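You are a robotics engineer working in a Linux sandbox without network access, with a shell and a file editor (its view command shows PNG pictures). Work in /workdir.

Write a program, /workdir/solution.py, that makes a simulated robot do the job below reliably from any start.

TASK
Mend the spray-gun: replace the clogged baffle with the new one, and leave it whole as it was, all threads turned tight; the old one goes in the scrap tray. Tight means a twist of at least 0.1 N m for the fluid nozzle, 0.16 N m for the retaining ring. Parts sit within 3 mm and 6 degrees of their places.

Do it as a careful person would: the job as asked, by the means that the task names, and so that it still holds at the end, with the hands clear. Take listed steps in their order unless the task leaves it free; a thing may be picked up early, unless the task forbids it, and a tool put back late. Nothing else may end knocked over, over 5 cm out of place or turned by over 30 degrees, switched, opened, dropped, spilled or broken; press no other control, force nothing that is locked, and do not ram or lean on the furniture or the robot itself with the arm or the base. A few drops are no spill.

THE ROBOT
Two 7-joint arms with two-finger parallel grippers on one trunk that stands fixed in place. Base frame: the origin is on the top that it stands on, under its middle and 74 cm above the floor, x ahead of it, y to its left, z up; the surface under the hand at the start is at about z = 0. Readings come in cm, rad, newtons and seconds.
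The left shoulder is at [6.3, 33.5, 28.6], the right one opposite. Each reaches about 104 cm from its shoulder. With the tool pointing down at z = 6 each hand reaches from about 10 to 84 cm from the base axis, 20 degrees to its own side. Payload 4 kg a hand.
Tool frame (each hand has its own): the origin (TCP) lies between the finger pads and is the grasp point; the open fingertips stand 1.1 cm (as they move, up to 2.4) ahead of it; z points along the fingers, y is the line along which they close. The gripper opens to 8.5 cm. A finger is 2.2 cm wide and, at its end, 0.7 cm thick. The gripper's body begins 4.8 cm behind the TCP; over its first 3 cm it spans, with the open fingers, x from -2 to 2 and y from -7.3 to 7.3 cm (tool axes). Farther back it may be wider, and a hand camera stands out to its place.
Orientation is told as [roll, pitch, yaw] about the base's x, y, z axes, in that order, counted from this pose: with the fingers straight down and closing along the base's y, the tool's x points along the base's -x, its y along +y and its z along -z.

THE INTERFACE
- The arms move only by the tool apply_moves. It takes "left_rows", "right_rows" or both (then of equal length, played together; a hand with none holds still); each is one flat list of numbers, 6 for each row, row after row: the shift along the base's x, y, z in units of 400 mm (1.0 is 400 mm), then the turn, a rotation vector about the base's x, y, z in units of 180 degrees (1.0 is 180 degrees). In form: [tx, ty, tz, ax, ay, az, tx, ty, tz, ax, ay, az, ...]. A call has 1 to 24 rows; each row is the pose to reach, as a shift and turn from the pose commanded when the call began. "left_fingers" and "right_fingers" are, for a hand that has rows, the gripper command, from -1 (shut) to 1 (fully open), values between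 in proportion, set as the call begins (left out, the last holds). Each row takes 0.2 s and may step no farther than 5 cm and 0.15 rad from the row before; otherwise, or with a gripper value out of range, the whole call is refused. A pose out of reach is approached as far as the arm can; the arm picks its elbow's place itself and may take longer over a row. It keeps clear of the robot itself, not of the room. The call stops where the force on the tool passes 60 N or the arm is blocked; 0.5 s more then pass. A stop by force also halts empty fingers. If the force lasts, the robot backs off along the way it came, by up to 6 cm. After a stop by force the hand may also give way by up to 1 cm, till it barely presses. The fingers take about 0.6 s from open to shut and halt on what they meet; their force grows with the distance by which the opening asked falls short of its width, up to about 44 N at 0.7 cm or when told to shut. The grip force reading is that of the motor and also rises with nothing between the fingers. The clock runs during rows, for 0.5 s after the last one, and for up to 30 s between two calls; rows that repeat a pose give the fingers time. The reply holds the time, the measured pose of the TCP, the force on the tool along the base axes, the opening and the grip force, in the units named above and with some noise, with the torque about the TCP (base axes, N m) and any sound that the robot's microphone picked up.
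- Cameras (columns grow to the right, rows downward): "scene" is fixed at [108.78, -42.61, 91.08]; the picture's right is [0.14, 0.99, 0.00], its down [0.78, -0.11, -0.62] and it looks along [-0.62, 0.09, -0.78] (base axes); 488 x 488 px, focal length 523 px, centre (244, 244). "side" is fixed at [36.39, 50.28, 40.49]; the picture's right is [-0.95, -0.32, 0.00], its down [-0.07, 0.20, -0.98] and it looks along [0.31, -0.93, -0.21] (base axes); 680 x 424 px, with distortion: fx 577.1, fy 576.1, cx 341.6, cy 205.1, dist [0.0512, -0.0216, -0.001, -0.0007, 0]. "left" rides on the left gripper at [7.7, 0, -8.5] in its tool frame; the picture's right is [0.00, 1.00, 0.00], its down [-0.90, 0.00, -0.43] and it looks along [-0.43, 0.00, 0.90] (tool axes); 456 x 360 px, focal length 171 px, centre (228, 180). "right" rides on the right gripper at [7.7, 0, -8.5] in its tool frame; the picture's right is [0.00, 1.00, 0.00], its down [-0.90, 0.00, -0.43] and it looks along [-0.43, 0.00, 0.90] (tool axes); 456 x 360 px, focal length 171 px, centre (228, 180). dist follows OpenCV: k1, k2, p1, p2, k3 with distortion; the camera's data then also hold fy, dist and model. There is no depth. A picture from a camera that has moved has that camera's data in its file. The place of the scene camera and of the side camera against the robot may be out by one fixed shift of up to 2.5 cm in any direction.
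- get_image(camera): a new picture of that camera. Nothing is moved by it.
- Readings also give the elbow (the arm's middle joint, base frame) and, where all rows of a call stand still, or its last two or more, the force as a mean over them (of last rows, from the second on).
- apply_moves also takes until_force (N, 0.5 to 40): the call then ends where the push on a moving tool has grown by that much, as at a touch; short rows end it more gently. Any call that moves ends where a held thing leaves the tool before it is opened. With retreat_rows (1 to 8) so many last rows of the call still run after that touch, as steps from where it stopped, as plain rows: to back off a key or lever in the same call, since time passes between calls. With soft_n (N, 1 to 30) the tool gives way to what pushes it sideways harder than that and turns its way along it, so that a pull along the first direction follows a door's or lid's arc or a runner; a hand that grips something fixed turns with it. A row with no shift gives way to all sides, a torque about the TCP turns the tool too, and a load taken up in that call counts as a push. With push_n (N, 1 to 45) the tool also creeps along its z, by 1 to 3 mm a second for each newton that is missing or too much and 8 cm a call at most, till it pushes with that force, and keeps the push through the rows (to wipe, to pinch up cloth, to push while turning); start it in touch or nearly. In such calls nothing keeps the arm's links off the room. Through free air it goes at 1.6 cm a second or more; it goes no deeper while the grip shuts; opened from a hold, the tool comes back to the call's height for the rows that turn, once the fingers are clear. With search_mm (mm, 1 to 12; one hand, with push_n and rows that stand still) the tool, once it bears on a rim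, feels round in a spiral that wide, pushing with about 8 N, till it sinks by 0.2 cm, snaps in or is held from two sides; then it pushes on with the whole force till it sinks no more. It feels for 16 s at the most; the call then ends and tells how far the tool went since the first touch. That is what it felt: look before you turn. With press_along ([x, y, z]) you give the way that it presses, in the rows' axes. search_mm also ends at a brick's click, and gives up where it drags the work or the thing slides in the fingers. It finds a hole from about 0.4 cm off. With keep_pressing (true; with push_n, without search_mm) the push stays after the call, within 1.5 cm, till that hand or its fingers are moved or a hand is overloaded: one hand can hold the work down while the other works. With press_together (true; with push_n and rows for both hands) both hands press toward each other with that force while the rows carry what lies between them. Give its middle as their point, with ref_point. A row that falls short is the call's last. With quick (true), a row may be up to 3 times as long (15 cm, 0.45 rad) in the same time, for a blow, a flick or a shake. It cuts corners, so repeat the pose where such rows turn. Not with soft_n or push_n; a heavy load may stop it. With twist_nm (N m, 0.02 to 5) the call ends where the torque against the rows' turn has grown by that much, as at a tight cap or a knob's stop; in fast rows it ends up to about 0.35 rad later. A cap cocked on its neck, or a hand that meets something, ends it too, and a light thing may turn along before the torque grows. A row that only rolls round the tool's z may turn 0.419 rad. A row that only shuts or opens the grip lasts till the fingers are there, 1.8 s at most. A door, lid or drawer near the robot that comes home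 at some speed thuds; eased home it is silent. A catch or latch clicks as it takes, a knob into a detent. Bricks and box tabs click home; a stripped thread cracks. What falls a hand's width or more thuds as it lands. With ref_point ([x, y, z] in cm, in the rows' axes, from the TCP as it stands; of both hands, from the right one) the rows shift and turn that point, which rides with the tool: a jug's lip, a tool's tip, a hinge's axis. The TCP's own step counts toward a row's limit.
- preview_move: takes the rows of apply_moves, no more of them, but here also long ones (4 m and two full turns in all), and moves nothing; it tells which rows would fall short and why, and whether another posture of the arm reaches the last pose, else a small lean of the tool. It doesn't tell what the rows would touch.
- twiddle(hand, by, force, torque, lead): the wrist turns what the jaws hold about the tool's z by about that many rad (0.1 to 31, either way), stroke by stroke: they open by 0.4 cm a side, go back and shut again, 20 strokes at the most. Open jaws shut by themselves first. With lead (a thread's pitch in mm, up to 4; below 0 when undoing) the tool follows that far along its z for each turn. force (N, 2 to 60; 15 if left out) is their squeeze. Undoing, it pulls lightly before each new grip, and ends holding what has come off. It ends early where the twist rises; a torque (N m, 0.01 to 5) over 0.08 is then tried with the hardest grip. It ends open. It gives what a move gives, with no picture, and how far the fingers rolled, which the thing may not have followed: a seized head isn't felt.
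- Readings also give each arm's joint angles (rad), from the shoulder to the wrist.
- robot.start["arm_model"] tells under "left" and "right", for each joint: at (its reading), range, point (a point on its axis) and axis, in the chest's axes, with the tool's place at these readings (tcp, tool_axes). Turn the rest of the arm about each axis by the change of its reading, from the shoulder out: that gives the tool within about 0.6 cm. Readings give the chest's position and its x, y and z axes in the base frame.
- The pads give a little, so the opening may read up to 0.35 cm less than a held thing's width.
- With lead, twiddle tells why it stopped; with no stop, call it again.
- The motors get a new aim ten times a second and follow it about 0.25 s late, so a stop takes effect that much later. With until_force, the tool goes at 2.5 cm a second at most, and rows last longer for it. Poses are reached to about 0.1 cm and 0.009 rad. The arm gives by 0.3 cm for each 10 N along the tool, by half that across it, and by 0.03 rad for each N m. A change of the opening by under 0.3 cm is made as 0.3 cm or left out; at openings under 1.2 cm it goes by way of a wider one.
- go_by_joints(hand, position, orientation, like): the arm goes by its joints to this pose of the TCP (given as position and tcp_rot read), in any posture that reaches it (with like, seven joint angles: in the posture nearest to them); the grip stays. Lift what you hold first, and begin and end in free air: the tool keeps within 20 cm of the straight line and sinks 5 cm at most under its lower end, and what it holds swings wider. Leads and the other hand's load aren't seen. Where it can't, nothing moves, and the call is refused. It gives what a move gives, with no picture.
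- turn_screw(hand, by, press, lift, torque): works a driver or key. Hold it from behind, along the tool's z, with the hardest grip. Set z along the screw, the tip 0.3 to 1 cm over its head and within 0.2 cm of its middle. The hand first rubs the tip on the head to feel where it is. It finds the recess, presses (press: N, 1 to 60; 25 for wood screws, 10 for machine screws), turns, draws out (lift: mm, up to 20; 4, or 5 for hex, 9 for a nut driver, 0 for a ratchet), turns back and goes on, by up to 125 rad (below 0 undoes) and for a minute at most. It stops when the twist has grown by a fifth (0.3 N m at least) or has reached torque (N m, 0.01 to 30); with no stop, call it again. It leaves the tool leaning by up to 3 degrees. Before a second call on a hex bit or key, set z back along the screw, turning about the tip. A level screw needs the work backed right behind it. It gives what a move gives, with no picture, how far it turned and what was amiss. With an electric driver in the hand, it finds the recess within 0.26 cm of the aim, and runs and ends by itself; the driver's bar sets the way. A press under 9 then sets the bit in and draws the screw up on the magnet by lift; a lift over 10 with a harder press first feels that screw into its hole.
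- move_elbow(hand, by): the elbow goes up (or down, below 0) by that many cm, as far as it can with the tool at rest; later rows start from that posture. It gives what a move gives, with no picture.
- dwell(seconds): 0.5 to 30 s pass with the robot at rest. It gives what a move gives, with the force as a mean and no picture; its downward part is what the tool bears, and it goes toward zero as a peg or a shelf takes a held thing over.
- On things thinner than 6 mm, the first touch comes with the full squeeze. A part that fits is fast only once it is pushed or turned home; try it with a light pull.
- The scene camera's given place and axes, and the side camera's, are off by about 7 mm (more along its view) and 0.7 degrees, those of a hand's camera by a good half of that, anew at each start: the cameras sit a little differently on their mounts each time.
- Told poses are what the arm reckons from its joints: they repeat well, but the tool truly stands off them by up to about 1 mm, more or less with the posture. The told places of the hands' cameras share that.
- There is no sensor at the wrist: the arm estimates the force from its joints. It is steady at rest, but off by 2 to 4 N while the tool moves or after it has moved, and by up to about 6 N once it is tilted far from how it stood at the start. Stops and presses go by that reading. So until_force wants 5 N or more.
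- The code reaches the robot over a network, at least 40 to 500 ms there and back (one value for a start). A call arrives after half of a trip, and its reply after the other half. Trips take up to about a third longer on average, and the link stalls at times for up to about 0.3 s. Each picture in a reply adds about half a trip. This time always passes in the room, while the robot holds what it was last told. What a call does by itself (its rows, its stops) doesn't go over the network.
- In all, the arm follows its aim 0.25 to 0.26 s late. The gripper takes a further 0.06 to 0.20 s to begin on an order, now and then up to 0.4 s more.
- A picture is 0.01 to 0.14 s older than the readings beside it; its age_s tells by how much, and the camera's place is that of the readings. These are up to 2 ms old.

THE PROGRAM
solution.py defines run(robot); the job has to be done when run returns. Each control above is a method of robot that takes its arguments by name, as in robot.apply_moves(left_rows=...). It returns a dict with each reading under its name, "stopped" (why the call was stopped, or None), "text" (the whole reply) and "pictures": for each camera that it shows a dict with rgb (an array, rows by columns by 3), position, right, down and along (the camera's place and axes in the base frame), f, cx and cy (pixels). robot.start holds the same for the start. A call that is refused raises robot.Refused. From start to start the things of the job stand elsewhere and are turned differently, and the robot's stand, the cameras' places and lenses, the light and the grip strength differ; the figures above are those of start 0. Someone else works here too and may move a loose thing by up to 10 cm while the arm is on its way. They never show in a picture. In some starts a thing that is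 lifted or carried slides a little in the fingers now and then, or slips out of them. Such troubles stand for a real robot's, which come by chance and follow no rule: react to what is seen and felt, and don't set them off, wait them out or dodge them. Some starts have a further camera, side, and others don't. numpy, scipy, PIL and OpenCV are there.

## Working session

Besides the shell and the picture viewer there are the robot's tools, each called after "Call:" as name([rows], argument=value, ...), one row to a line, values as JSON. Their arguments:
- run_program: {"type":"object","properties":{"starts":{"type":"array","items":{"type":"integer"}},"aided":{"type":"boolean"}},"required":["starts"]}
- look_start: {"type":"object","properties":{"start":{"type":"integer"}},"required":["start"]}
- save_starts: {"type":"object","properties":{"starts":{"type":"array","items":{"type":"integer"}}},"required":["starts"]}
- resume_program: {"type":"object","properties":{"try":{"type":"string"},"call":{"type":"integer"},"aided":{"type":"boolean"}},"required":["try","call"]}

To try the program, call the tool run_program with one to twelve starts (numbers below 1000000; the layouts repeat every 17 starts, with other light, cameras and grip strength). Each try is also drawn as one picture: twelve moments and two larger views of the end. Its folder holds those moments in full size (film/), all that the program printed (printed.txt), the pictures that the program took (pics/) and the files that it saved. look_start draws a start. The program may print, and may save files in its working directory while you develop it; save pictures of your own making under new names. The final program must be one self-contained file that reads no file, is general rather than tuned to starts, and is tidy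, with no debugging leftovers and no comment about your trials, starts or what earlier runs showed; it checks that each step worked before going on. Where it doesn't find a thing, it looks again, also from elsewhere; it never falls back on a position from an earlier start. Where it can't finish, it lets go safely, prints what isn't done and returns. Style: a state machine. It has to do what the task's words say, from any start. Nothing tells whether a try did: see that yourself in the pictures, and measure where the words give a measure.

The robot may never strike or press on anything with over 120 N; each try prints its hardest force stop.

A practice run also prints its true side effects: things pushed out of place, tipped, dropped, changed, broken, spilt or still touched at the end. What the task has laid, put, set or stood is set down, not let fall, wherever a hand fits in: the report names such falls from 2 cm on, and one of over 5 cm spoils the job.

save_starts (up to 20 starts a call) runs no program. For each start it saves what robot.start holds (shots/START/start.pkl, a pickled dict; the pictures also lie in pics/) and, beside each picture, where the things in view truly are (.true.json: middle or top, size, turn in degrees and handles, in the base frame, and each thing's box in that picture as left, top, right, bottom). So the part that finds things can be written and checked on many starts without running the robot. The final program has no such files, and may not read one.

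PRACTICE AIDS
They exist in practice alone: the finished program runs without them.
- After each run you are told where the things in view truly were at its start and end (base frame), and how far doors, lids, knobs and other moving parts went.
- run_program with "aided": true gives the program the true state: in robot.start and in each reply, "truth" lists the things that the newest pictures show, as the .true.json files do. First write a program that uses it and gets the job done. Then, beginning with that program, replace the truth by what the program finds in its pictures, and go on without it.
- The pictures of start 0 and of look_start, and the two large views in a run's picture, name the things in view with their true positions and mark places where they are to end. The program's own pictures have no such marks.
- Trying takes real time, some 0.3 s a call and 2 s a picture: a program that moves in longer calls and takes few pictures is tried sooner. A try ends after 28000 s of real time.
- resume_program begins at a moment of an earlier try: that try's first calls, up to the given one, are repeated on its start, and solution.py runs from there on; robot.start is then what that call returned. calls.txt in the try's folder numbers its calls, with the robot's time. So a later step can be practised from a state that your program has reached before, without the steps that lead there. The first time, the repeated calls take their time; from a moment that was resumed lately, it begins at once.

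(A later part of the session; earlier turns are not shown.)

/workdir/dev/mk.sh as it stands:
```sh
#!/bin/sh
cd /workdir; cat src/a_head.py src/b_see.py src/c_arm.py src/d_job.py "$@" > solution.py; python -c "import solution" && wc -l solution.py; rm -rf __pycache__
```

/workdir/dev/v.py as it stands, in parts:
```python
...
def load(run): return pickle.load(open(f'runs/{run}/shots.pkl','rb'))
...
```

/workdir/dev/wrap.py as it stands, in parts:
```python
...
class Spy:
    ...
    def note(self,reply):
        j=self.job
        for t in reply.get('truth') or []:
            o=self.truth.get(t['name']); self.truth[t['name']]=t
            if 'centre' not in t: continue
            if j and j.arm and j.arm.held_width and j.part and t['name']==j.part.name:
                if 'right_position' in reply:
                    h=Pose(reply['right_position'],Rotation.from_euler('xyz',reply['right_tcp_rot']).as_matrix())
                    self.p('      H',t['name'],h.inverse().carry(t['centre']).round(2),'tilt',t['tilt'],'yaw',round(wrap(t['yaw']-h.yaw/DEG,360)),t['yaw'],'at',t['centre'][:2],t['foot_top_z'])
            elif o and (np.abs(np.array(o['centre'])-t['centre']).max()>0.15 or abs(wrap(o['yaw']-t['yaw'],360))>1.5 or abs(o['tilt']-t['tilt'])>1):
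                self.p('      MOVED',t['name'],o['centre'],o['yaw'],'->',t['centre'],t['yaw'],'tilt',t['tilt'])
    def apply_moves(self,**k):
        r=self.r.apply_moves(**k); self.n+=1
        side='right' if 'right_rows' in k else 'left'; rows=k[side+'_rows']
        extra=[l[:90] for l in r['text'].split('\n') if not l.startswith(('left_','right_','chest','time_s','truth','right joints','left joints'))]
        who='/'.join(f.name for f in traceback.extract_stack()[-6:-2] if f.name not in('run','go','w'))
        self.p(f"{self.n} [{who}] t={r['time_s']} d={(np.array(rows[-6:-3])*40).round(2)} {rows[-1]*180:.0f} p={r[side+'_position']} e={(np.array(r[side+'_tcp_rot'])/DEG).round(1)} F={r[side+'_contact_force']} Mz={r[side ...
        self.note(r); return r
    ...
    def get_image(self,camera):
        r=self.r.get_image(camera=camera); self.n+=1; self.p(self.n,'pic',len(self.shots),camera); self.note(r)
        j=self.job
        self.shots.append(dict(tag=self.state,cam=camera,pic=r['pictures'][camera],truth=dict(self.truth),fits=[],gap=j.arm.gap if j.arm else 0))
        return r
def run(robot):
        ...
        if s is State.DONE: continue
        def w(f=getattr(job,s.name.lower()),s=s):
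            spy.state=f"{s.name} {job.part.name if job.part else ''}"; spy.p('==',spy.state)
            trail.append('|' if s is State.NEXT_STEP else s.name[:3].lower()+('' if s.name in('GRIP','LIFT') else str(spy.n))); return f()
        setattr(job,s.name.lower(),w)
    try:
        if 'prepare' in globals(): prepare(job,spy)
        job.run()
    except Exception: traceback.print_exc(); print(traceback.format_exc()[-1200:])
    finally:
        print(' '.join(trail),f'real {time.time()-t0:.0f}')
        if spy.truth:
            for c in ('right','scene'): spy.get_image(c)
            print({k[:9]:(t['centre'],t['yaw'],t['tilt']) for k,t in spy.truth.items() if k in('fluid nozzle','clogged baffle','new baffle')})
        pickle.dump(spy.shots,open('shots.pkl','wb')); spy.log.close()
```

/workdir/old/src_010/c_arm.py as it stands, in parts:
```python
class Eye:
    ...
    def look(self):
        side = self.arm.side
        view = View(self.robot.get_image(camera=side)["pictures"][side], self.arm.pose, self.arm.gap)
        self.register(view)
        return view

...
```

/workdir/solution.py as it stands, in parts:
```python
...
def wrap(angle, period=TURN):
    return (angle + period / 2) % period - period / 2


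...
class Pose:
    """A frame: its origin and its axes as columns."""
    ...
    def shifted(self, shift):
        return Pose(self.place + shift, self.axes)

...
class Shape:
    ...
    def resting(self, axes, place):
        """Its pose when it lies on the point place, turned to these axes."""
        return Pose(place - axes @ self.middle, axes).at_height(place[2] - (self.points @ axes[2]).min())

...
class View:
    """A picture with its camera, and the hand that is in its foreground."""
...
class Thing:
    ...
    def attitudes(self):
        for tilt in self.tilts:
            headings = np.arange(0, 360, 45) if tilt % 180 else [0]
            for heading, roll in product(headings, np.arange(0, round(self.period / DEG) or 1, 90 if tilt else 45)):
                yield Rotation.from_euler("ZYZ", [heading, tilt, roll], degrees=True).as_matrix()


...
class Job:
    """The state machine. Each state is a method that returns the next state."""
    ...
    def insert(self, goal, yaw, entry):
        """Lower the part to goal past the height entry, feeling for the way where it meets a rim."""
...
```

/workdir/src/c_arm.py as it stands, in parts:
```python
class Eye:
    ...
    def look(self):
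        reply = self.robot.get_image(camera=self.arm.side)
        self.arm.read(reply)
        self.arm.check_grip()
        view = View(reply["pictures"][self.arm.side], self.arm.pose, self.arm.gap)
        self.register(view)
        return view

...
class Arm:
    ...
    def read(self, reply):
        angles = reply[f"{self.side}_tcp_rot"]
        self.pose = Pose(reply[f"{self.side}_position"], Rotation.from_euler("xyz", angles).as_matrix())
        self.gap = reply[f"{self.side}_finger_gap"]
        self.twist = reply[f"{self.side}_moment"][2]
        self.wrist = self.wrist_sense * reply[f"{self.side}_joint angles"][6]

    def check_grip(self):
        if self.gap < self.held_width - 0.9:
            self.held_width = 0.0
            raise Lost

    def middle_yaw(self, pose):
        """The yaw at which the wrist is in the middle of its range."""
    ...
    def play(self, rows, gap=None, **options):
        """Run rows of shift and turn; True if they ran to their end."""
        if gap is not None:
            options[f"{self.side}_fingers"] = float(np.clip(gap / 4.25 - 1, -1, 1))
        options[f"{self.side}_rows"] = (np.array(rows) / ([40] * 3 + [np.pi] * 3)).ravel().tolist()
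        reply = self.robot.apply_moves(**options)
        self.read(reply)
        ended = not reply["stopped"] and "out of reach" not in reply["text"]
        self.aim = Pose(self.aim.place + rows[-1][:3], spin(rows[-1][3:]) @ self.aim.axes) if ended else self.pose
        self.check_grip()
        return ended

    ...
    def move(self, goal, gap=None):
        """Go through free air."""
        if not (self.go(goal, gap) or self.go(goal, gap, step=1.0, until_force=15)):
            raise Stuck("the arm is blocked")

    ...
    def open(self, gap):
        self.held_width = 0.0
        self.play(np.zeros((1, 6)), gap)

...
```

Call:
run_program(starts=[2,3,4,5,6,7,8,9,10,14,15,16], aided=true)

```text
start 2: the program ran to its end; ended at 1 s after 3 calls; force stops 0; side effects: none; picture: runs/014_start2/film.png
truly, at the start (base frame, cm): new baffle middle [66.1, -33.9, 1.7], turned 16.0 degrees; air cap middle [54.1, -37.1, 16.8], turned 135.0 degrees; retaining ring middle [54.1, -37.1, 14.7], turned 135.0 degrees; gun scrap top [67.9, -57.2, 1.6], turned 135.0 degrees; leaflet middle [39.3, -61.3, 13.3], turned 140.0 degrees; clamped spray gun middle [51.2, -34.2, 7.7], turned 135.0 degrees
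truly, at the end (base frame, cm): new baffle middle [66.1, -33.9, 1.7], turned 16.0 degrees; air cap middle [54.1, -37.1, 16.8], turned 135.0 degrees; retaining ring middle [54.1, -37.1, 14.7], turned 135.0 degrees; gun scrap top [67.9, -57.2, 1.6], turned 135.0 degrees; leaflet middle [39.3, -61.3, 13.3], turned 140.0 degrees; clamped spray gun middle [51.2, -34.2, 7.7], turned 135.0 degrees
Traceback (most recent call last):
  File "solution.py", line 1329, in run
    job.run()
    ~~~~~~~^^
  File "solution.py", line 680, in run
    state = getattr(self, state.name.lower())()
  File "solution.py", line 1325, in w
    trail.append('|' if s is State.NEXT_STEP else s.name[:3].lower()+('' if s.name in('GRIP','LIFT') else str(spy.n))); return f()
                                                                                                                               ~^^
  File "solution.py", line 726, in find_gun
    views = [eye.look() for eye in self.eyes.values()]
             ~~~~~~~~^^
  File "solution.py", line 409, in look
    self.arm.read(reply)
    ~~~~~~~~~~~~~^^^^^^^
  File "solution.py", line 467, in read
    angles = reply[f"{self.side}_tcp_rot"]
             ~~~~~^^^^^^^^^^^^^^^^^^^^^^^^
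KeyError: 'left_tcp_rot'
Traceback (most recent call last):
  File "solution.py", line 1329, in run
    job.run()
    ~~~~~~~^^
  File "solution.py", line 680, in run
    state = getattr(self, state.name.lower())()
  File "solution.py", line 1325, in w
    trail.append('|' if s is State.NEXT_STEP else s.name[:3].lower()+('' if s.name in('GRIP','LIFT') else str(spy.n))); return f()
                                                                                                                               ~^^
  File "solution.py", line 726, in find_gun
    views = [eye.look() for eye in self.eyes.values()]
             ~~~~~~~~^^
  File "solution.py", line 409, in look
    self.arm.read(reply)
    ~~~~~~~~~~~~~^^^^^^^
  File "solution.py", line 467, in read
    angles = reply[f"{self.side}_tcp_rot"]
             ~~~~~^^^^^^^^^^^^^^^^^^^^^^^^
KeyError: 'left_tcp_rot'

fin0 real 1
{'new baffl': ([66.1, -33.9, 1.7], 16.0, 0)}

start 3: the program ran to its end; ended at 1 s after 3 calls; force stops 0; side effects: none; picture: runs/014_start3/film.png
truly, at the start (base frame, cm): new baffle middle [72.6, -37.0, 1.7], turned -102.0 degrees; air cap middle [54.1, -37.1, 16.8], turned 135.0 degrees; retaining ring middle [54.1, -37.1, 14.7], turned 135.0 degrees; gun scrap top [72.4, -53.1, 1.6], turned 67.0 degrees; leaflet middle [32.8, -53.9, 13.3], turned 136.0 degrees
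truly, at the end (base frame, cm): new baffle middle [72.6, -37.0, 1.7], turned -102.0 degrees; air cap middle [54.1, -37.1, 16.8], turned 135.0 degrees; retaining ring middle [54.1, -37.1, 14.7], turned 135.0 degrees; gun scrap top [72.4, -53.1, 1.6], turned 67.0 degrees; leaflet middle [32.8, -53.9, 13.3], turned 136.0 degrees
Traceback (most recent call last):
  File "solution.py", line 1329, in run
    job.run()
    ~~~~~~~^^
  File "solution.py", line 680, in run
    state = getattr(self, state.name.lower())()
  File "solution.py", line 1325, in w
    trail.append('|' if s is State.NEXT_STEP else s.name[:3].lower()+('' if s.name in('GRIP','LIFT') else str(spy.n))); return f()
                                                                                                                               ~^^
  File "solution.py", line 726, in find_gun
    views = [eye.look() for eye in self.eyes.values()]
             ~~~~~~~~^^
  File "solution.py", line 409, in look
    self.arm.read(reply)
    ~~~~~~~~~~~~~^^^^^^^
  File "solution.py", line 467, in read
    angles = reply[f"{self.side}_tcp_rot"]
             ~~~~~^^^^^^^^^^^^^^^^^^^^^^^^
KeyError: 'left_tcp_rot'
Traceback (most recent call last):
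  File "solution.py", line 1329, in run
    job.run()
    ~~~~~~~^^
  File "solution.py", line 680, in run
    state = getattr(self, state.name.lower())()
  File "solution.py", line 1325, in w
    trail.append('|' if s is State.NEXT_STEP else s.name[:3].lower()+('' if s.name in('GRIP','LIFT') else str(spy.n))); return f()
                                                                                                                               ~^^
  File "solution.py", line 726, in find_gun
    views = [eye.look() for eye in self.eyes.values()]
             ~~~~~~~~^^
  File "solution.py", line 409, in look
    self.arm.read(reply)
    ~~~~~~~~~~~~~^^^^^^^
  File "solution.py", line 467, in read
    angles = reply[f"{self.side}_tcp_rot"]
             ~~~~~^^^^^^^^^^^^^^^^^^^^^^^^
KeyError: 'left_tcp_rot'

fin0 real 1
{'new baffl': ([72.6, -37.0, 1.7], -102.0, 0)}

start 4: the program ran to its end; ended at 0 s after 3 calls; force stops 0; side effects: none; picture: runs/014_start4/film.png
truly, at the start (base frame, cm): new baffle middle [64.4, -45.4, 1.7], turned -156.0 degrees; air cap middle [54.1, -37.1, 16.8], turned 135.0 degrees; retaining ring middle [54.1, -37.1, 14.7], turned 135.0 degrees; gun scrap top [74.1, -51.0, 1.6], turned -143.0 degrees; leaflet middle [36.7, -55.7, 13.3], turned 132.0 degrees; clamped spray gun middle [51.2, -34.2, 7.7], turned 135.0 degrees
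truly, at the end (base frame, cm): new baffle middle [64.4, -45.4, 1.7], turned -156.0 degrees; air cap middle [54.1, -37.1, 16.8], turned 135.0 degrees; retaining ring middle [54.1, -37.1, 14.7], turned 135.0 degrees; gun scrap top [74.1, -51.0, 1.6], turned -143.0 degrees; leaflet middle [36.7, -55.7, 13.3], turned 132.0 degrees; clamped spray gun middle [51.2, -34.2, 7.7], turned 135.0 degrees
Traceback (most recent call last):
  File "solution.py", line 1329, in run
    job.run()
    ~~~~~~~^^
  File "solution.py", line 680, in run
    state = getattr(self, state.name.lower())()
  File "solution.py", line 1325, in w
    trail.append('|' if s is State.NEXT_STEP else s.name[:3].lower()+('' if s.name in('GRIP','LIFT') else str(spy.n))); return f()
                                                                                                                               ~^^
  File "solution.py", line 726, in find_gun
    views = [eye.look() for eye in self.eyes.values()]
             ~~~~~~~~^^
  File "solution.py", line 409, in look
    self.arm.read(reply)
    ~~~~~~~~~~~~~^^^^^^^
  File "solution.py", line 467, in read
    angles = reply[f"{self.side}_tcp_rot"]
             ~~~~~^^^^^^^^^^^^^^^^^^^^^^^^
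KeyError: 'left_tcp_rot'
Traceback (most recent call last):
  File "solution.py", line 1329, in run
    job.run()
    ~~~~~~~^^
  File "solution.py", line 680, in run
    state = getattr(self, state.name.lower())()
  File "solution.py", line 1325, in w
    trail.append('|' if s is State.NEXT_STEP else s.name[:3].lower()+('' if s.name in('GRIP','LIFT') else str(spy.n))); return f()
                                                                                                                               ~^^
  File "solution.py", line 726, in find_gun
    views = [eye.look() for eye in self.eyes.values()]
             ~~~~~~~~^^
  File "solution.py", line 409, in look
    self.arm.read(reply)
    ~~~~~~~~~~~~~^^^^^^^
  File "solution.py", line 467, in read
    angles = reply[f"{self.side}_tcp_rot"]
             ~~~~~^^^^^^^^^^^^^^^^^^^^^^^^
KeyError: 'left_tcp_rot'

fin0 real 1
{'new baffl': ([64.4, -45.4, 1.7], -156.0, 0)}

start 5: the program ran to its end; ended at 0 s after 3 calls; force stops 0; side effects: none; picture: runs/014_start5/film.png
truly, at the start (base frame, cm): new baffle middle [76.7, -46.5, 1.7], turned -14.0 degrees; air cap middle [57.6, -40.6, 16.8], turned 135.0 degrees; retaining ring middle [57.6, -40.6, 14.7], turned 135.0 degrees; gun scrap top [67.2, -52.4, 1.6], turned 58.0 degrees; leaflet middle [41.0, -66.8, 13.3], turned 144.0 degrees; clamped spray gun middle [54.7, -37.7, 7.7], turned 135.0 degrees
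truly, at the end (base frame, cm): new baffle middle [76.7, -46.5, 1.7], turned -14.0 degrees; air cap middle [57.6, -40.6, 16.8], turned 135.0 degrees; retaining ring middle [57.6, -40.6, 14.7], turned 135.0 degrees; gun scrap top [67.2, -52.4, 1.6], turned 58.0 degrees; leaflet middle [41.0, -66.8, 13.3], turned 144.0 degrees; clamped spray gun middle [54.7, -37.7, 7.7], turned 135.0 degrees
Traceback (most recent call last):
  File "solution.py", line 1329, in run
    job.run()
    ~~~~~~~^^
  File "solution.py", line 680, in run
    state = getattr(self, state.name.lower())()
  File "solution.py", line 1325, in w
    trail.append('|' if s is State.NEXT_STEP else s.name[:3].lower()+('' if s.name in('GRIP','LIFT') else str(spy.n))); return f()
                                                                                                                               ~^^
  File "solution.py", line 726, in find_gun
    views = [eye.look() for eye in self.eyes.values()]
             ~~~~~~~~^^
  File "solution.py", line 409, in look
    self.arm.read(reply)
    ~~~~~~~~~~~~~^^^^^^^
  File "solution.py", line 467, in read
    angles = reply[f"{self.side}_tcp_rot"]
             ~~~~~^^^^^^^^^^^^^^^^^^^^^^^^
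KeyError: 'left_tcp_rot'
Traceback (most recent call last):
  File "solution.py", line 1329, in run
    job.run()
    ~~~~~~~^^
  File "solution.py", line 680, in run
    state = getattr(self, state.name.lower())()
  File "solution.py", line 1325, in w
    trail.append('|' if s is State.NEXT_STEP else s.name[:3].lower()+('' if s.name in('GRIP','LIFT') else str(spy.n))); return f()
                                                                                                                               ~^^
  File "solution.py", line 726, in find_gun
    views = [eye.look() for eye in self.eyes.values()]
             ~~~~~~~~^^
  File "solution.py", line 409, in look
    self.arm.read(reply)
    ~~~~~~~~~~~~~^^^^^^^
  File "solution.py", line 467, in read
    angles = reply[f"{self.side}_tcp_rot"]
             ~~~~~^^^^^^^^^^^^^^^^^^^^^^^^
KeyError: 'left_tcp_rot'

fin0 real 1
{'new baffl': ([76.7, -46.5, 1.7], -14.0, 0)}

start 6: the program ran to its end; ended at 0 s after 3 calls; force stops 0; side effects: none; picture: runs/014_start6/film.png
truly, at the start (base frame, cm): new baffle middle [64.9, -44.5, 1.7], turned 109.0 degrees; air cap middle [54.1, -37.1, 16.8], turned 135.0 degrees; retaining ring middle [54.1, -37.1, 14.7], turned 135.0 degrees; gun scrap top [75.0, -51.1, 1.6], turned -57.0 degrees; leaflet middle [34.6, -54.1, 13.3], turned 130.0 degrees; clamped spray gun middle [51.2, -34.2, 7.7], turned 135.0 degrees; spray gun work board middle [55.5, -33.6, 1.3], turned 135.0 degrees
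truly, at the end (base frame, cm): new baffle middle [64.9, -44.5, 1.7], turned 109.0 degrees; air cap middle [54.1, -37.1, 16.8], turned 135.0 degrees; retaining ring middle [54.1, -37.1, 14.7], turned 135.0 degrees; gun scrap top [75.0, -51.1, 1.6], turned -57.0 degrees; leaflet middle [34.6, -54.1, 13.3], turned 130.0 degrees; clamped spray gun middle [51.2, -34.2, 7.7], turned 135.0 degrees; spray gun work board middle [55.5, -33.6, 1.3], turned 135.0 degrees
Traceback (most recent call last):
  File "solution.py", line 1329, in run
    job.run()
    ~~~~~~~^^
  File "solution.py", line 680, in run
    state = getattr(self, state.name.lower())()
  File "solution.py", line 1325, in w
    trail.append('|' if s is State.NEXT_STEP else s.name[:3].lower()+('' if s.name in('GRIP','LIFT') else str(spy.n))); return f()
                                                                                                                               ~^^
  File "solution.py", line 726, in find_gun
    views = [eye.look() for eye in self.eyes.values()]
             ~~~~~~~~^^
  File "solution.py", line 409, in look
    self.arm.read(reply)
    ~~~~~~~~~~~~~^^^^^^^
  File "solution.py", line 467, in read
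    angles = reply[f"{self.side}_tcp_rot"]
             ~~~~~^^^^^^^^^^^^^^^^^^^^^^^^
KeyError: 'left_tcp_rot'
Traceback (most recent call last):
  File "solution.py", line 1329, in run
    job.run()
    ~~~~~~~^^
  File "solution.py", line 680, in run
    state = getattr(self, state.name.lower())()
  File "solution.py", line 1325, in w
    trail.append('|' if s is State.NEXT_STEP else s.name[:3].lower()+('' if s.name in('GRIP','LIFT') else str(spy.n))); return f()
                                                                                                                               ~^^
  File "solution.py", line 726, in find_gun
    views = [eye.look() for eye in self.eyes.values()]
             ~~~~~~~~^^
  File "solution.py", line 409, in look
    self.arm.read(reply)
    ~~~~~~~~~~~~~^^^^^^^
  File "solution.py", line 467, in read
    angles = reply[f"{self.side}_tcp_rot"]
             ~~~~~^^^^^^^^^^^^^^^^^^^^^^^^
KeyError: 'left_tcp_rot'

fin0 real 1
{'new baffl': ([64.9, -44.5, 1.7], 109.0, 0)}

start 7: the program ran to its end; ended at 1 s after 3 calls; force stops 0; side effects: none; picture: runs/014_start7/film.png
truly, at the start (base frame, cm): new baffle middle [72.8, -37.6, 1.7], turned 1.0 degrees; air cap middle [54.1, -37.1, 16.8], turned 135.0 degrees; retaining ring middle [54.1, -37.1, 14.7], turned 135.0 degrees; gun scrap top [66.1, -48.9, 1.6], turned -142.0 degrees; leaflet middle [41.0, -63.2, 13.3], turned 140.0 degrees; clamped spray gun middle [51.2, -34.2, 7.7], turned 135.0 degrees
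truly, at the end (base frame, cm): new baffle middle [72.8, -37.6, 1.7], turned 1.0 degrees; air cap middle [54.1, -37.1, 16.8], turned 135.0 degrees; retaining ring middle [54.1, -37.1, 14.7], turned 135.0 degrees; gun scrap top [66.1, -48.9, 1.6], turned -142.0 degrees; leaflet middle [41.0, -63.2, 13.3], turned 140.0 degrees
Traceback (most recent call last):
  File "solution.py", line 1329, in run
    job.run()
    ~~~~~~~^^
  File "solution.py", line 680, in run
    state = getattr(self, state.name.lower())()
  File "solution.py", line 1325, in w
    trail.append('|' if s is State.NEXT_STEP else s.name[:3].lower()+('' if s.name in('GRIP','LIFT') else str(spy.n))); return f()
                                                                                                                               ~^^
  File "solution.py", line 726, in find_gun
    views = [eye.look() for eye in self.eyes.values()]
             ~~~~~~~~^^
  File "solution.py", line 409, in look
    self.arm.read(reply)
    ~~~~~~~~~~~~~^^^^^^^
  File "solution.py", line 467, in read
    angles = reply[f"{self.side}_tcp_rot"]
             ~~~~~^^^^^^^^^^^^^^^^^^^^^^^^
KeyError: 'left_tcp_rot'
Traceback (most recent call last):
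  File "solution.py", line 1329, in run
    job.run()
    ~~~~~~~^^
  File "solution.py", line 680, in run
    state = getattr(self, state.name.lower())()
  File "solution.py", line 1325, in w
    trail.append('|' if s is State.NEXT_STEP else s.name[:3].lower()+('' if s.name in('GRIP','LIFT') else str(spy.n))); return f()
                                                                                                                               ~^^
  File "solution.py", line 726, in find_gun
    views = [eye.look() for eye in self.eyes.values()]
             ~~~~~~~~^^
  File "solution.py", line 409, in look
    self.arm.read(reply)
    ~~~~~~~~~~~~~^^^^^^^
  File "solution.py", line 467, in read
    angles = reply[f"{self.side}_tcp_rot"]
             ~~~~~^^^^^^^^^^^^^^^^^^^^^^^^
KeyError: 'left_tcp_rot'

fin0 real 1
{'new baffl': ([72.8, -37.6, 1.7], 1.0, 0)}

start 8: the program ran to its end; ended at 0 s after 3 calls; force stops 0; side effects: none; picture: runs/014_start8/film.png
truly, at the start (base frame, cm): new baffle middle [61.5, -31.4, 1.7], turned 113.0 degrees; air cap middle [54.1, -37.1, 16.8], turned 135.0 degrees; retaining ring middle [54.1, -37.1, 14.7], turned 135.0 degrees; gun scrap top [74.4, -50.3, 1.6], turned -115.0 degrees; leaflet middle [38.5, -65.9, 13.3], turned 143.0 degrees
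truly, at the end (base frame, cm): new baffle middle [61.5, -31.4, 1.7], turned 113.0 degrees; air cap middle [54.1, -37.1, 16.8], turned 135.0 degrees; retaining ring middle [54.1, -37.1, 14.7], turned 135.0 degrees; gun scrap top [74.4, -50.3, 1.6], turned -115.0 degrees; leaflet middle [38.5, -65.9, 13.3], turned 143.0 degrees
Traceback (most recent call last):
  File "solution.py", line 1329, in run
    job.run()
    ~~~~~~~^^
  File "solution.py", line 680, in run
    state = getattr(self, state.name.lower())()
  File "solution.py", line 1325, in w
    trail.append('|' if s is State.NEXT_STEP else s.name[:3].lower()+('' if s.name in('GRIP','LIFT') else str(spy.n))); return f()
                                                                                                                               ~^^
  File "solution.py", line 726, in find_gun
    views = [eye.look() for eye in self.eyes.values()]
             ~~~~~~~~^^
  File "solution.py", line 409, in look
    self.arm.read(reply)
    ~~~~~~~~~~~~~^^^^^^^
  File "solution.py", line 467, in read
    angles = reply[f"{self.side}_tcp_rot"]
             ~~~~~^^^^^^^^^^^^^^^^^^^^^^^^
KeyError: 'left_tcp_rot'
Traceback (most recent call last):
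  File "solution.py", line 1329, in run
    job.run()
    ~~~~~~~^^
  File "solution.py", line 680, in run
    state = getattr(self, state.name.lower())()
  File "solution.py", line 1325, in w
    trail.append('|' if s is State.NEXT_STEP else s.name[:3].lower()+('' if s.name in('GRIP','LIFT') else str(spy.n))); return f()
                                                                                                                               ~^^
  File "solution.py", line 726, in find_gun
    views = [eye.look() for eye in self.eyes.values()]
             ~~~~~~~~^^
  File "solution.py", line 409, in look
    self.arm.read(reply)
    ~~~~~~~~~~~~~^^^^^^^
  File "solution.py", line 467, in read
    angles = reply[f"{self.side}_tcp_rot"]
             ~~~~~^^^^^^^^^^^^^^^^^^^^^^^^
KeyError: 'left_tcp_rot'

fin0 real 1
{'new baffl': ([61.5, -31.4, 1.7], 113.0, 0)}

start 9: the program ran to its end; ended at 1 s after 3 calls; force stops 0; side effects: none; picture: runs/014_start9/film.png
truly, at the start (base frame, cm): new baffle middle [59.5, -50.4, 1.7], turned 98.0 degrees; air cap middle [54.1, -37.1, 16.8], turned 135.0 degrees; retaining ring middle [54.1, -37.1, 14.7], turned 135.0 degrees; gun scrap top [67.9, -57.3, 1.6], turned 135.0 degrees; leaflet middle [38.0, -61.0, 13.3], turned 141.0 degrees; clamped spray gun middle [51.2, -34.2, 7.7], turned 135.0 degrees
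truly, at the end (base frame, cm): new baffle middle [59.5, -50.4, 1.7], turned 98.0 degrees; air cap middle [54.1, -37.1, 16.8], turned 135.0 degrees; retaining ring middle [54.1, -37.1, 14.7], turned 135.0 degrees; gun scrap top [67.9, -57.3, 1.6], turned 135.0 degrees; leaflet middle [38.0, -61.0, 13.3], turned 141.0 degrees; clamped spray gun middle [51.2, -34.2, 7.7], turned 135.0 degrees
Traceback (most recent call last):
  File "solution.py", line 1329, in run
    job.run()
    ~~~~~~~^^
  File "solution.py", line 680, in run
    state = getattr(self, state.name.lower())()
  File "solution.py", line 1325, in w
    trail.append('|' if s is State.NEXT_STEP else s.name[:3].lower()+('' if s.name in('GRIP','LIFT') else str(spy.n))); return f()
                                                                                                                               ~^^
  File "solution.py", line 726, in find_gun
    views = [eye.look() for eye in self.eyes.values()]
             ~~~~~~~~^^
  File "solution.py", line 409, in look
    self.arm.read(reply)
    ~~~~~~~~~~~~~^^^^^^^
  File "solution.py", line 467, in read
    angles = reply[f"{self.side}_tcp_rot"]
             ~~~~~^^^^^^^^^^^^^^^^^^^^^^^^
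KeyError: 'left_tcp_rot'
Traceback (most recent call last):
  File "solution.py", line 1329, in run
    job.run()
    ~~~~~~~^^
  File "solution.py", line 680, in run
    state = getattr(self, state.name.lower())()
  File "solution.py", line 1325, in w
    trail.append('|' if s is State.NEXT_STEP else s.name[:3].lower()+('' if s.name in('GRIP','LIFT') else str(spy.n))); return f()
                                                                                                                               ~^^
  File "solution.py", line 726, in find_gun
    views = [eye.look() for eye in self.eyes.values()]
             ~~~~~~~~^^
  File "solution.py", line 409, in look
    self.arm.read(reply)
    ~~~~~~~~~~~~~^^^^^^^
  File "solution.py", line 467, in read
    angles = reply[f"{self.side}_tcp_rot"]
             ~~~~~^^^^^^^^^^^^^^^^^^^^^^^^
KeyError: 'left_tcp_rot'

fin0 real 1
{'new baffl': ([59.5, -50.4, 1.7], 98.0, 0)}

start 10: the program ran to its end; ended at 0 s after 3 calls; force stops 0; side effects: none; picture: runs/014_start10/film.png
truly, at the start (base frame, cm): new baffle middle [58.8, -39.2, 1.7], turned 67.0 degrees; air cap middle [50.6, -33.6, 16.8], turned 135.0 degrees; retaining ring middle [50.6, -33.6, 14.7], turned 135.0 degrees; gun scrap top [71.6, -45.2, 1.6], turned -104.0 degrees; leaflet middle [38.0, -62.9, 13.3], turned 151.0 degrees; clamped spray gun middle [47.7, -30.7, 7.7], turned 135.0 degrees; spray gun work board middle [52.0, -30.0, 1.3], turned 135.0 degrees
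truly, at the end (base frame, cm): new baffle middle [58.8, -39.2, 1.7], turned 67.0 degrees; air cap middle [50.6, -33.6, 16.8], turned 135.0 degrees; retaining ring middle [50.6, -33.6, 14.7], turned 135.0 degrees; gun scrap top [71.6, -45.2, 1.6], turned -104.0 degrees; leaflet middle [38.0, -62.9, 13.3], turned 151.0 degrees; clamped spray gun middle [47.7, -30.7, 7.7], turned 135.0 degrees; spray gun work board middle [52.0, -30.0, 1.3], turned 135.0 degrees
Traceback (most recent call last):
  File "solution.py", line 1329, in run
    job.run()
    ~~~~~~~^^
  File "solution.py", line 680, in run
    state = getattr(self, state.name.lower())()
  File "solution.py", line 1325, in w
    trail.append('|' if s is State.NEXT_STEP else s.name[:3].lower()+('' if s.name in('GRIP','LIFT') else str(spy.n))); return f()
                                                                                                                               ~^^
  File "solution.py", line 726, in find_gun
    views = [eye.look() for eye in self.eyes.values()]
             ~~~~~~~~^^
  File "solution.py", line 409, in look
    self.arm.read(reply)
    ~~~~~~~~~~~~~^^^^^^^
  File "solution.py", line 467, in read
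    angles = reply[f"{self.side}_tcp_rot"]
             ~~~~~^^^^^^^^^^^^^^^^^^^^^^^^
KeyError: 'left_tcp_rot'
Traceback (most recent call last):
  File "solution.py", line 1329, in run
    job.run()
    ~~~~~~~^^
  File "solution.py", line 680, in run
    state = getattr(self, state.name.lower())()
  File "solution.py", line 1325, in w
    trail.append('|' if s is State.NEXT_STEP else s.name[:3].lower()+('' if s.name in('GRIP','LIFT') else str(spy.n))); return f()
                                                                                                                               ~^^
  File "solution.py", line 726, in find_gun
    views = [eye.look() for eye in self.eyes.values()]
             ~~~~~~~~^^
  File "solution.py", line 409, in look
    self.arm.read(reply)
    ~~~~~~~~~~~~~^^^^^^^
  File "solution.py", line 467, in read
    angles = reply[f"{self.side}_tcp_rot"]
             ~~~~~^^^^^^^^^^^^^^^^^^^^^^^^
KeyError: 'left_tcp_rot'

fin0 real 1
{'new baffl': ([58.8, -39.2, 1.7], 67.0, 0)}

start 14: the program ran to its end; ended at 0 s after 3 calls; force stops 0; side effects: none; picture: runs/014_start14/film.png
truly, at the start (base frame, cm): new baffle middle [78.2, -51.2, 1.7], turned 108.0 degrees; air cap middle [57.6, -40.6, 16.8], turned 135.0 degrees; fluid nozzle middle [57.6, -40.6, 15.4], turned 135.0 degrees; retaining ring middle [57.6, -40.6, 14.7], turned 135.0 degrees; gun scrap top [67.3, -54.7, 1.6], turned -130.0 degrees; leaflet middle [37.2, -58.7, 13.3], turned 131.0 degrees; clamped spray gun middle [54.7, -37.7, 7.7], turned 135.0 degrees
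truly, at the end (base frame, cm): new baffle middle [78.2, -51.2, 1.7], turned 108.0 degrees; air cap middle [57.6, -40.6, 16.8], turned 135.0 degrees; fluid nozzle middle [57.6, -40.6, 15.4], turned 135.0 degrees; retaining ring middle [57.6, -40.6, 14.7], turned 135.0 degrees; gun scrap top [67.3, -54.7, 1.6], turned -130.0 degrees; leaflet middle [37.2, -58.7, 13.3], turned 131.0 degrees; clamped spray gun middle [54.7, -37.7, 7.7], turned 135.0 degrees
Traceback (most recent call last):
  File "solution.py", line 1329, in run
    job.run()
    ~~~~~~~^^
  File "solution.py", line 680, in run
    state = getattr(self, state.name.lower())()
  File "solution.py", line 1325, in w
    trail.append('|' if s is State.NEXT_STEP else s.name[:3].lower()+('' if s.name in('GRIP','LIFT') else str(spy.n))); return f()
                                                                                                                               ~^^
  File "solution.py", line 726, in find_gun
    views = [eye.look() for eye in self.eyes.values()]
             ~~~~~~~~^^
  File "solution.py", line 409, in look
    self.arm.read(reply)
    ~~~~~~~~~~~~~^^^^^^^
  File "solution.py", line 467, in read
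    angles = reply[f"{self.side}_tcp_rot"]
             ~~~~~^^^^^^^^^^^^^^^^^^^^^^^^
KeyError: 'left_tcp_rot'
Traceback (most recent call last):
  File "solution.py", line 1329, in run
    job.run()
    ~~~~~~~^^
  File "solution.py", line 680, in run
    state = getattr(self, state.name.lower())()
  File "solution.py", line 1325, in w
    trail.append('|' if s is State.NEXT_STEP else s.name[:3].lower()+('' if s.name in('GRIP','LIFT') else str(spy.n))); return f()
                                                                                                                               ~^^
  File "solution.py", line 726, in find_gun
    views = [eye.look() for eye in self.eyes.values()]
             ~~~~~~~~^^
  File "solution.py", line 409, in look
    self.arm.read(reply)
    ~~~~~~~~~~~~~^^^^^^^
  File "solution.py", line 467, in read
    angles = reply[f"{self.side}_tcp_rot"]
             ~~~~~^^^^^^^^^^^^^^^^^^^^^^^^
KeyError: 'left_tcp_rot'

fin0 real 1
{'new baffl': ([78.2, -51.2, 1.7], 108.0, 0), 'fluid noz': ([57.6, -40.6, 15.4], 135.0, 0)}

start 15: the program ran to its end; ended at 1 s after 3 calls; force stops 0; side effects: none; picture: runs/014_start15/film.png
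truly, at the start (base frame, cm): new baffle middle [64.9, -31.8, 1.7], turned 54.0 degrees; air cap middle [54.1, -37.1, 16.8], turned 135.0 degrees; retaining ring middle [54.1, -37.1, 14.7], turned 135.0 degrees; gun scrap top [72.1, -47.7, 1.6], turned -73.0 degrees; leaflet middle [32.3, -55.2, 13.3], turned 132.0 degrees; clamped spray gun middle [51.2, -34.2, 7.7], turned 135.0 degrees; spray gun work board middle [55.5, -33.6, 1.3], turned 135.0 degrees
truly, at the end (base frame, cm): new baffle middle [64.9, -31.8, 1.7], turned 54.0 degrees; air cap middle [54.1, -37.1, 16.8], turned 135.0 degrees; retaining ring middle [54.1, -37.1, 14.7], turned 135.0 degrees; gun scrap top [72.1, -47.7, 1.6], turned -73.0 degrees; leaflet middle [32.3, -55.2, 13.3], turned 132.0 degrees; clamped spray gun middle [51.2, -34.2, 7.7], turned 135.0 degrees; spray gun work board middle [55.5, -33.6, 1.3], turned 135.0 degrees
Traceback (most recent call last):
  File "solution.py", line 1329, in run
    job.run()
    ~~~~~~~^^
  File "solution.py", line 680, in run
    state = getattr(self, state.name.lower())()
  File "solution.py", line 1325, in w
    trail.append('|' if s is State.NEXT_STEP else s.name[:3].lower()+('' if s.name in('GRIP','LIFT') else str(spy.n))); return f()
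                                                                                                                               ~^^
  File "solution.py", line 726, in find_gun
    views = [eye.look() for eye in self.eyes.values()]
             ~~~~~~~~^^
  File "solution.py", line 409, in look
    self.arm.read(reply)
    ~~~~~~~~~~~~~^^^^^^^
  File "solution.py", line 467, in read
    angles = reply[f"{self.side}_tcp_rot"]
             ~~~~~^^^^^^^^^^^^^^^^^^^^^^^^
KeyError: 'left_tcp_rot'
Traceback (most recent call last):
  File "solution.py", line 1329, in run
    job.run()
    ~~~~~~~^^
  File "solution.py", line 680, in run
    state = getattr(self, state.name.lower())()
  File "solution.py", line 1325, in w
    trail.append('|' if s is State.NEXT_STEP else s.name[:3].lower()+('' if s.name in('GRIP','LIFT') else str(spy.n))); return f()
                                                                                                                               ~^^
  File "solution.py", line 726, in find_gun
    views = [eye.look() for eye in self.eyes.values()]
             ~~~~~~~~^^
  File "solution.py", line 409, in look
    self.arm.read(reply)
    ~~~~~~~~~~~~~^^^^^^^
  File "solution.py", line 467, in read
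    angles = reply[f"{self.side}_tcp_rot"]
             ~~~~~^^^^^^^^^^^^^^^^^^^^^^^^
KeyError: 'left_tcp_rot'

fin0 real 1
{'new baffl': ([64.9, -31.8, 1.7], 54.0, 0)}

start 16: the program ran to its end; ended at 2 s after 3 calls; force stops 0; side effects: none; picture: runs/014_start16/film.png
truly, at the start (base frame, cm): new baffle middle [72.9, -35.7, 1.7], turned 64.0 degrees; air cap middle [54.1, -37.1, 16.8], turned 135.0 degrees; retaining ring middle [54.1, -37.1, 14.7], turned 135.0 degrees; gun scrap top [70.2, -52.9, 1.6], turned 46.0 degrees
truly, at the end (base frame, cm): new baffle middle [72.9, -35.7, 1.7], turned 64.0 degrees; air cap middle [54.1, -37.1, 16.8], turned 135.0 degrees; retaining ring middle [54.1, -37.1, 14.7], turned 135.0 degrees; gun scrap top [70.2, -52.9, 1.6], turned 46.0 degrees
Traceback (most recent call last):
  File "solution.py", line 1329, in run
    job.run()
    ~~~~~~~^^
  File "solution.py", line 680, in run
    state = getattr(self, state.name.lower())()
  File "solution.py", line 1325, in w
    trail.append('|' if s is State.NEXT_STEP else s.name[:3].lower()+('' if s.name in('GRIP','LIFT') else str(spy.n))); return f()
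                                                                                                                               ~^^
  File "solution.py", line 726, in find_gun
    views = [eye.look() for eye in self.eyes.values()]
             ~~~~~~~~^^
  File "solution.py", line 409, in look
    self.arm.read(reply)
    ~~~~~~~~~~~~~^^^^^^^
  File "solution.py", line 467, in read
    angles = reply[f"{self.side}_tcp_rot"]
             ~~~~~^^^^^^^^^^^^^^^^^^^^^^^^
KeyError: 'left_tcp_rot'
Traceback (most recent call last):
  File "solution.py", line 1329, in run
    job.run()
    ~~~~~~~^^
  File "solution.py", line 680, in run
    state = getattr(self, state.name.lower())()
  File "solution.py", line 1325, in w
    trail.append('|' if s is State.NEXT_STEP else s.name[:3].lower()+('' if s.name in('GRIP','LIFT') else str(spy.n))); return f()
                                                                                                                               ~^^
  File "solution.py", line 726, in find_gun
    views = [eye.look() for eye in self.eyes.values()]
             ~~~~~~~~^^
  File "solution.py", line 409, in look
    self.arm.read(reply)
    ~~~~~~~~~~~~~^^^^^^^
  File "solution.py", line 467, in read
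    angles = reply[f"{self.side}_tcp_rot"]
             ~~~~~^^^^^^^^^^^^^^^^^^^^^^^^
KeyError: 'left_tcp_rot'

fin0 real 1
{'new baffl': ([72.9, -35.7, 1.7], 64.0, 0)}
```

```bash
cd /workdir && rm -rf runs/014_* && python - <<'E'
s=open('src/c_arm.py').read()
s=s.replace('''        reply = self.robot.get_image(camera=self.arm.side)
        self.arm.read(reply)
        self.arm.check_grip()
        view = View(reply["pictures"][self.arm.side], self.arm.pose, self.arm.gap)
''','''        side = self.arm.side
        view = View(self.robot.get_image(camera=side)["pictures"][side], self.arm.pose, self.arm.gap)
''')
s=s.replace('''    def check_grip(self):
        if self.gap < self.held_width - 0.9:
            self.held_width = 0.0
            raise Lost

''','')
s=s.replace('''        self.check_grip()
''','''        if self.gap < self.held_width - 0.9:
            self.held_width = 0.0
            raise Lost
''')
open('src/c_arm.py','w').write(s)
s=open('dev/wrap.py').read()
s=s.replace("traceback.print_exc(); print(traceback.format_exc()[-1200:])","spy.p(traceback.format_exc()); print(traceback.format_exc()[-160:])")
s=s.replace("""print(' '.join(trail),f'real {time.time()-t0:.0f}')""","""print(' '.join(t for t in trail if t not in('gri','lif')),f'real {time.time()-t0:.0f}')""")
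open('dev/wrap.py','w').write(s)
E
cat > dev/smoke.py <<'E'
# runs solution.py against a kinematic stand-in, to catch slips of the pen
import pickle,sys,os,numpy as np
sys.dont_write_bytecode=True; sys.path.insert(0,'/workdir'); import solution as S
from scipy.spatial.transform import Rotation
start=pickle.load(open('shots/9/start.pkl','rb')); shots=pickle.load(open('runs/010_start9/shots.pkl','rb'))
os.makedirs('/tmp/smoke',exist_ok=True); os.chdir('/tmp/smoke')
J=[]; i0=S.Job.__init__
def init(self,r): i0(self,r); J.append(self)
S.Job.__init__=init
f0=S.fit
S.fit=lambda shape,guess,views,ways,*a:(guess,1.5+f0(shape,guess,views,ways,*a,blurs=(1,))[1]*0) if J[0].part else f0(shape,guess,views,ways,*a)
c0=S.View.contrast; S.View.contrast=lambda s,*a: c0(s,*a)+(9 if J[0].part else 0)
fg=S.Job.follow_gun
def follow(self,v):
    g=self.gun; P=[(t,t.pose) for t in self.parts+[self.seat]]; fg(self,v); self.gun=g
    for t,p in P: t.pose=p
    return True
S.Job.follow_gun=follow
n0=S.Job.notice; fall=[]
def notice(self,t,v):
    p=t.pose; r=n0(self,t,v)
    if self.part:
        t.pose=fall.pop() if fall else R.left; t.mounted=False
    return r
S.Job.notice=notice
class R:
    class Refused(Exception): pass
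    def __init__(s):
        s.start=start; s.st={k:v for k,v in start.items() if k.startswith(('left','right'))}; s.k=0; s.t=0; s.dropped=set()
    def reply(s,stop=None): s.t+=1; return dict(s.st,stopped=stop,text='',time_s=s.t)
    def move_elbow(s,**k): return s.reply()
    def get_image(s,camera):
        if not J[0].arm: return dict(pictures=start['pictures'])
        s.k+=1; p=dict(shots[min(s.k-1,6)]['pic'])
        if s.k>7:
            c=(J[0].arm.pose@J[0].eye.told_mount).shifted(J[0].eye.told_shift); p.update(position=c.place,right=c.axes[:,0],down=c.axes[:,1],along=c.axes[:,2])
        else: J[0].arm.pose=S.Pose(*shots[s.k-1]['hand'])
        return dict(pictures={camera:p})
    def apply_moves(s,**k):
        d='right' if 'right_rows' in k else 'left'; j=J[0]
        rows=np.reshape(k[d+'_rows'],(-1,6))*([40]*3+[np.pi]*3); assert len(rows)<=24
        prev=np.vstack([np.zeros(6),rows[:-1]])
        assert np.linalg.norm((rows-prev)[:,:3],axis=1).max()<5
        a=(Rotation.from_rotvec(rows[:,3:])*Rotation.from_rotvec(prev[:,3:]).inv()).as_rotvec()
        assert np.linalg.norm(a,axis=1).max()<(.419 if abs(a[:,:2]).max()<1e-9 else .15)
        stop=None; sh=rows[-1,:3].copy()
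        if k.get('until_force')==6: sh[2]=min(sh[2]+.7,0); stop='touch'
        if k.get('until_force')==9 and j.part.undone<j.part.thread: sh*=.2; stop='touch'
        p=np.array(s.st[d+'_position']); az=lambda p:np.arctan2(p[1]-(33 if d=='left' else -33),p[0]-6)
        q=list(s.st[d+'_joint angles']); q[6]+=(a[:,2].sum()-az(p+sh)+az(p))*(1 if d=='right' else -1); assert abs(q[6])<3.6,q
        s.st.update({d+'_position':(p+sh).round(2).tolist(),d+'_joint angles':q,d+'_tcp_rot':(Rotation.from_rotvec(rows[-1,3:])*Rotation.from_euler('xyz',s.st[d+'_tcp_rot'])).as_euler('xyz')})
        if d+'_fingers' in k:
            s.st[d+'_finger_gap']=(k[d+'_fingers']+1)*4.25 or j.part.width
            if j.hold: R.left=j.arm.pose@j.hold
        s.st[d+'_moment']=[0,0,.8 if j.part and j.part.undone<-.3 else 0]
        if 'drop' in sys.argv and j.part and j.arm.held_width and sh[2]>8 and j.part not in s.dropped:
            s.dropped.add(j.part); s.st[d+'_finger_gap']=0; stop='left'
            A=list(j.part.attitudes()); fall.append(j.part.shape.resting(A[-1 if j.part is j.ring else 3],np.array([60,-22,1.2])))
        return s.reply(stop)
S.run(R())
E
dev/mk.sh dev/wrap.py && python dev/smoke.py drop 2>&1 | tail -8; grep -A12 Traceback /tmp/smoke/log.txt | tail -12; grep "NOTICE\|CANDS\|CAL" /tmp/smoke/log.txt | head -7 | cut -c1-200
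```

```text
1331 solution.py
Not done: the step PARK keeps failing. Left to do or to check: mount the new baffle, mount the fluid nozzle, tighten the fluid nozzle, mount the air cap, mount the retaining ring, align the air cap, tighten the retaining ring.
fin0 sur4 | uns26 par41 par45 par49 par53 par57 | par72 par76 par80 par84 par88 | uns103 res126 | scr142 | mou160 sea161 par176 par182 par187 par192 par197 sea205 par221 sea227 par243 sea249 par265 sea271 par287 sea293 par309 sea315 par331 real 60
   CAL (array([ 54.08, -37.12,  16.4 ]), np.float64(0.17397522738354876)) [ 0.25 -0.17 -0.28] [ 0.03 -0.01 -0.04] [-7.69 -0.    8.37] [-0.04  0.09  0.  ]
   NOTICE nozzle's block True (array([ 39.47, -27.56,   1.85]), array([0., 0., 1.]))  5s
      CANDS 1.60@[ 39.5 -27.6   1.8]/0 1.36@[ 43.  -31.1   1.8]/0 0.63@[ 40.8 -28.9   1.8]/0 0.58@[55.1 -7.   1.8]/0
   NOTICE scrap tray True (array([ 67.95, -57.22,   2.45]), array([0., 0., 1.]))  4s
      CANDS 1.62@[ 67.9 -57.2   2.4]/0 0.87@[ 66.1 -57.4   2.4]/0 0.36@[ 81.2 -29.3   2.4]/0 0.35@[ 83.6 -28.6   2.4]/0
   NOTICE new baffle True (array([ 59.42, -50.4 ,   1.7 ]), array([0., 0., 1.]))  8s
      CANDS 1.82@[ 59.4 -50.4   1.7]/0 0.73@[ 59.3 -50.1   2.8]/103 0.72@[ 59.4 -50.3   2.7]/79 0.62@[ 66.8 -62.6   2.8]/89
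```

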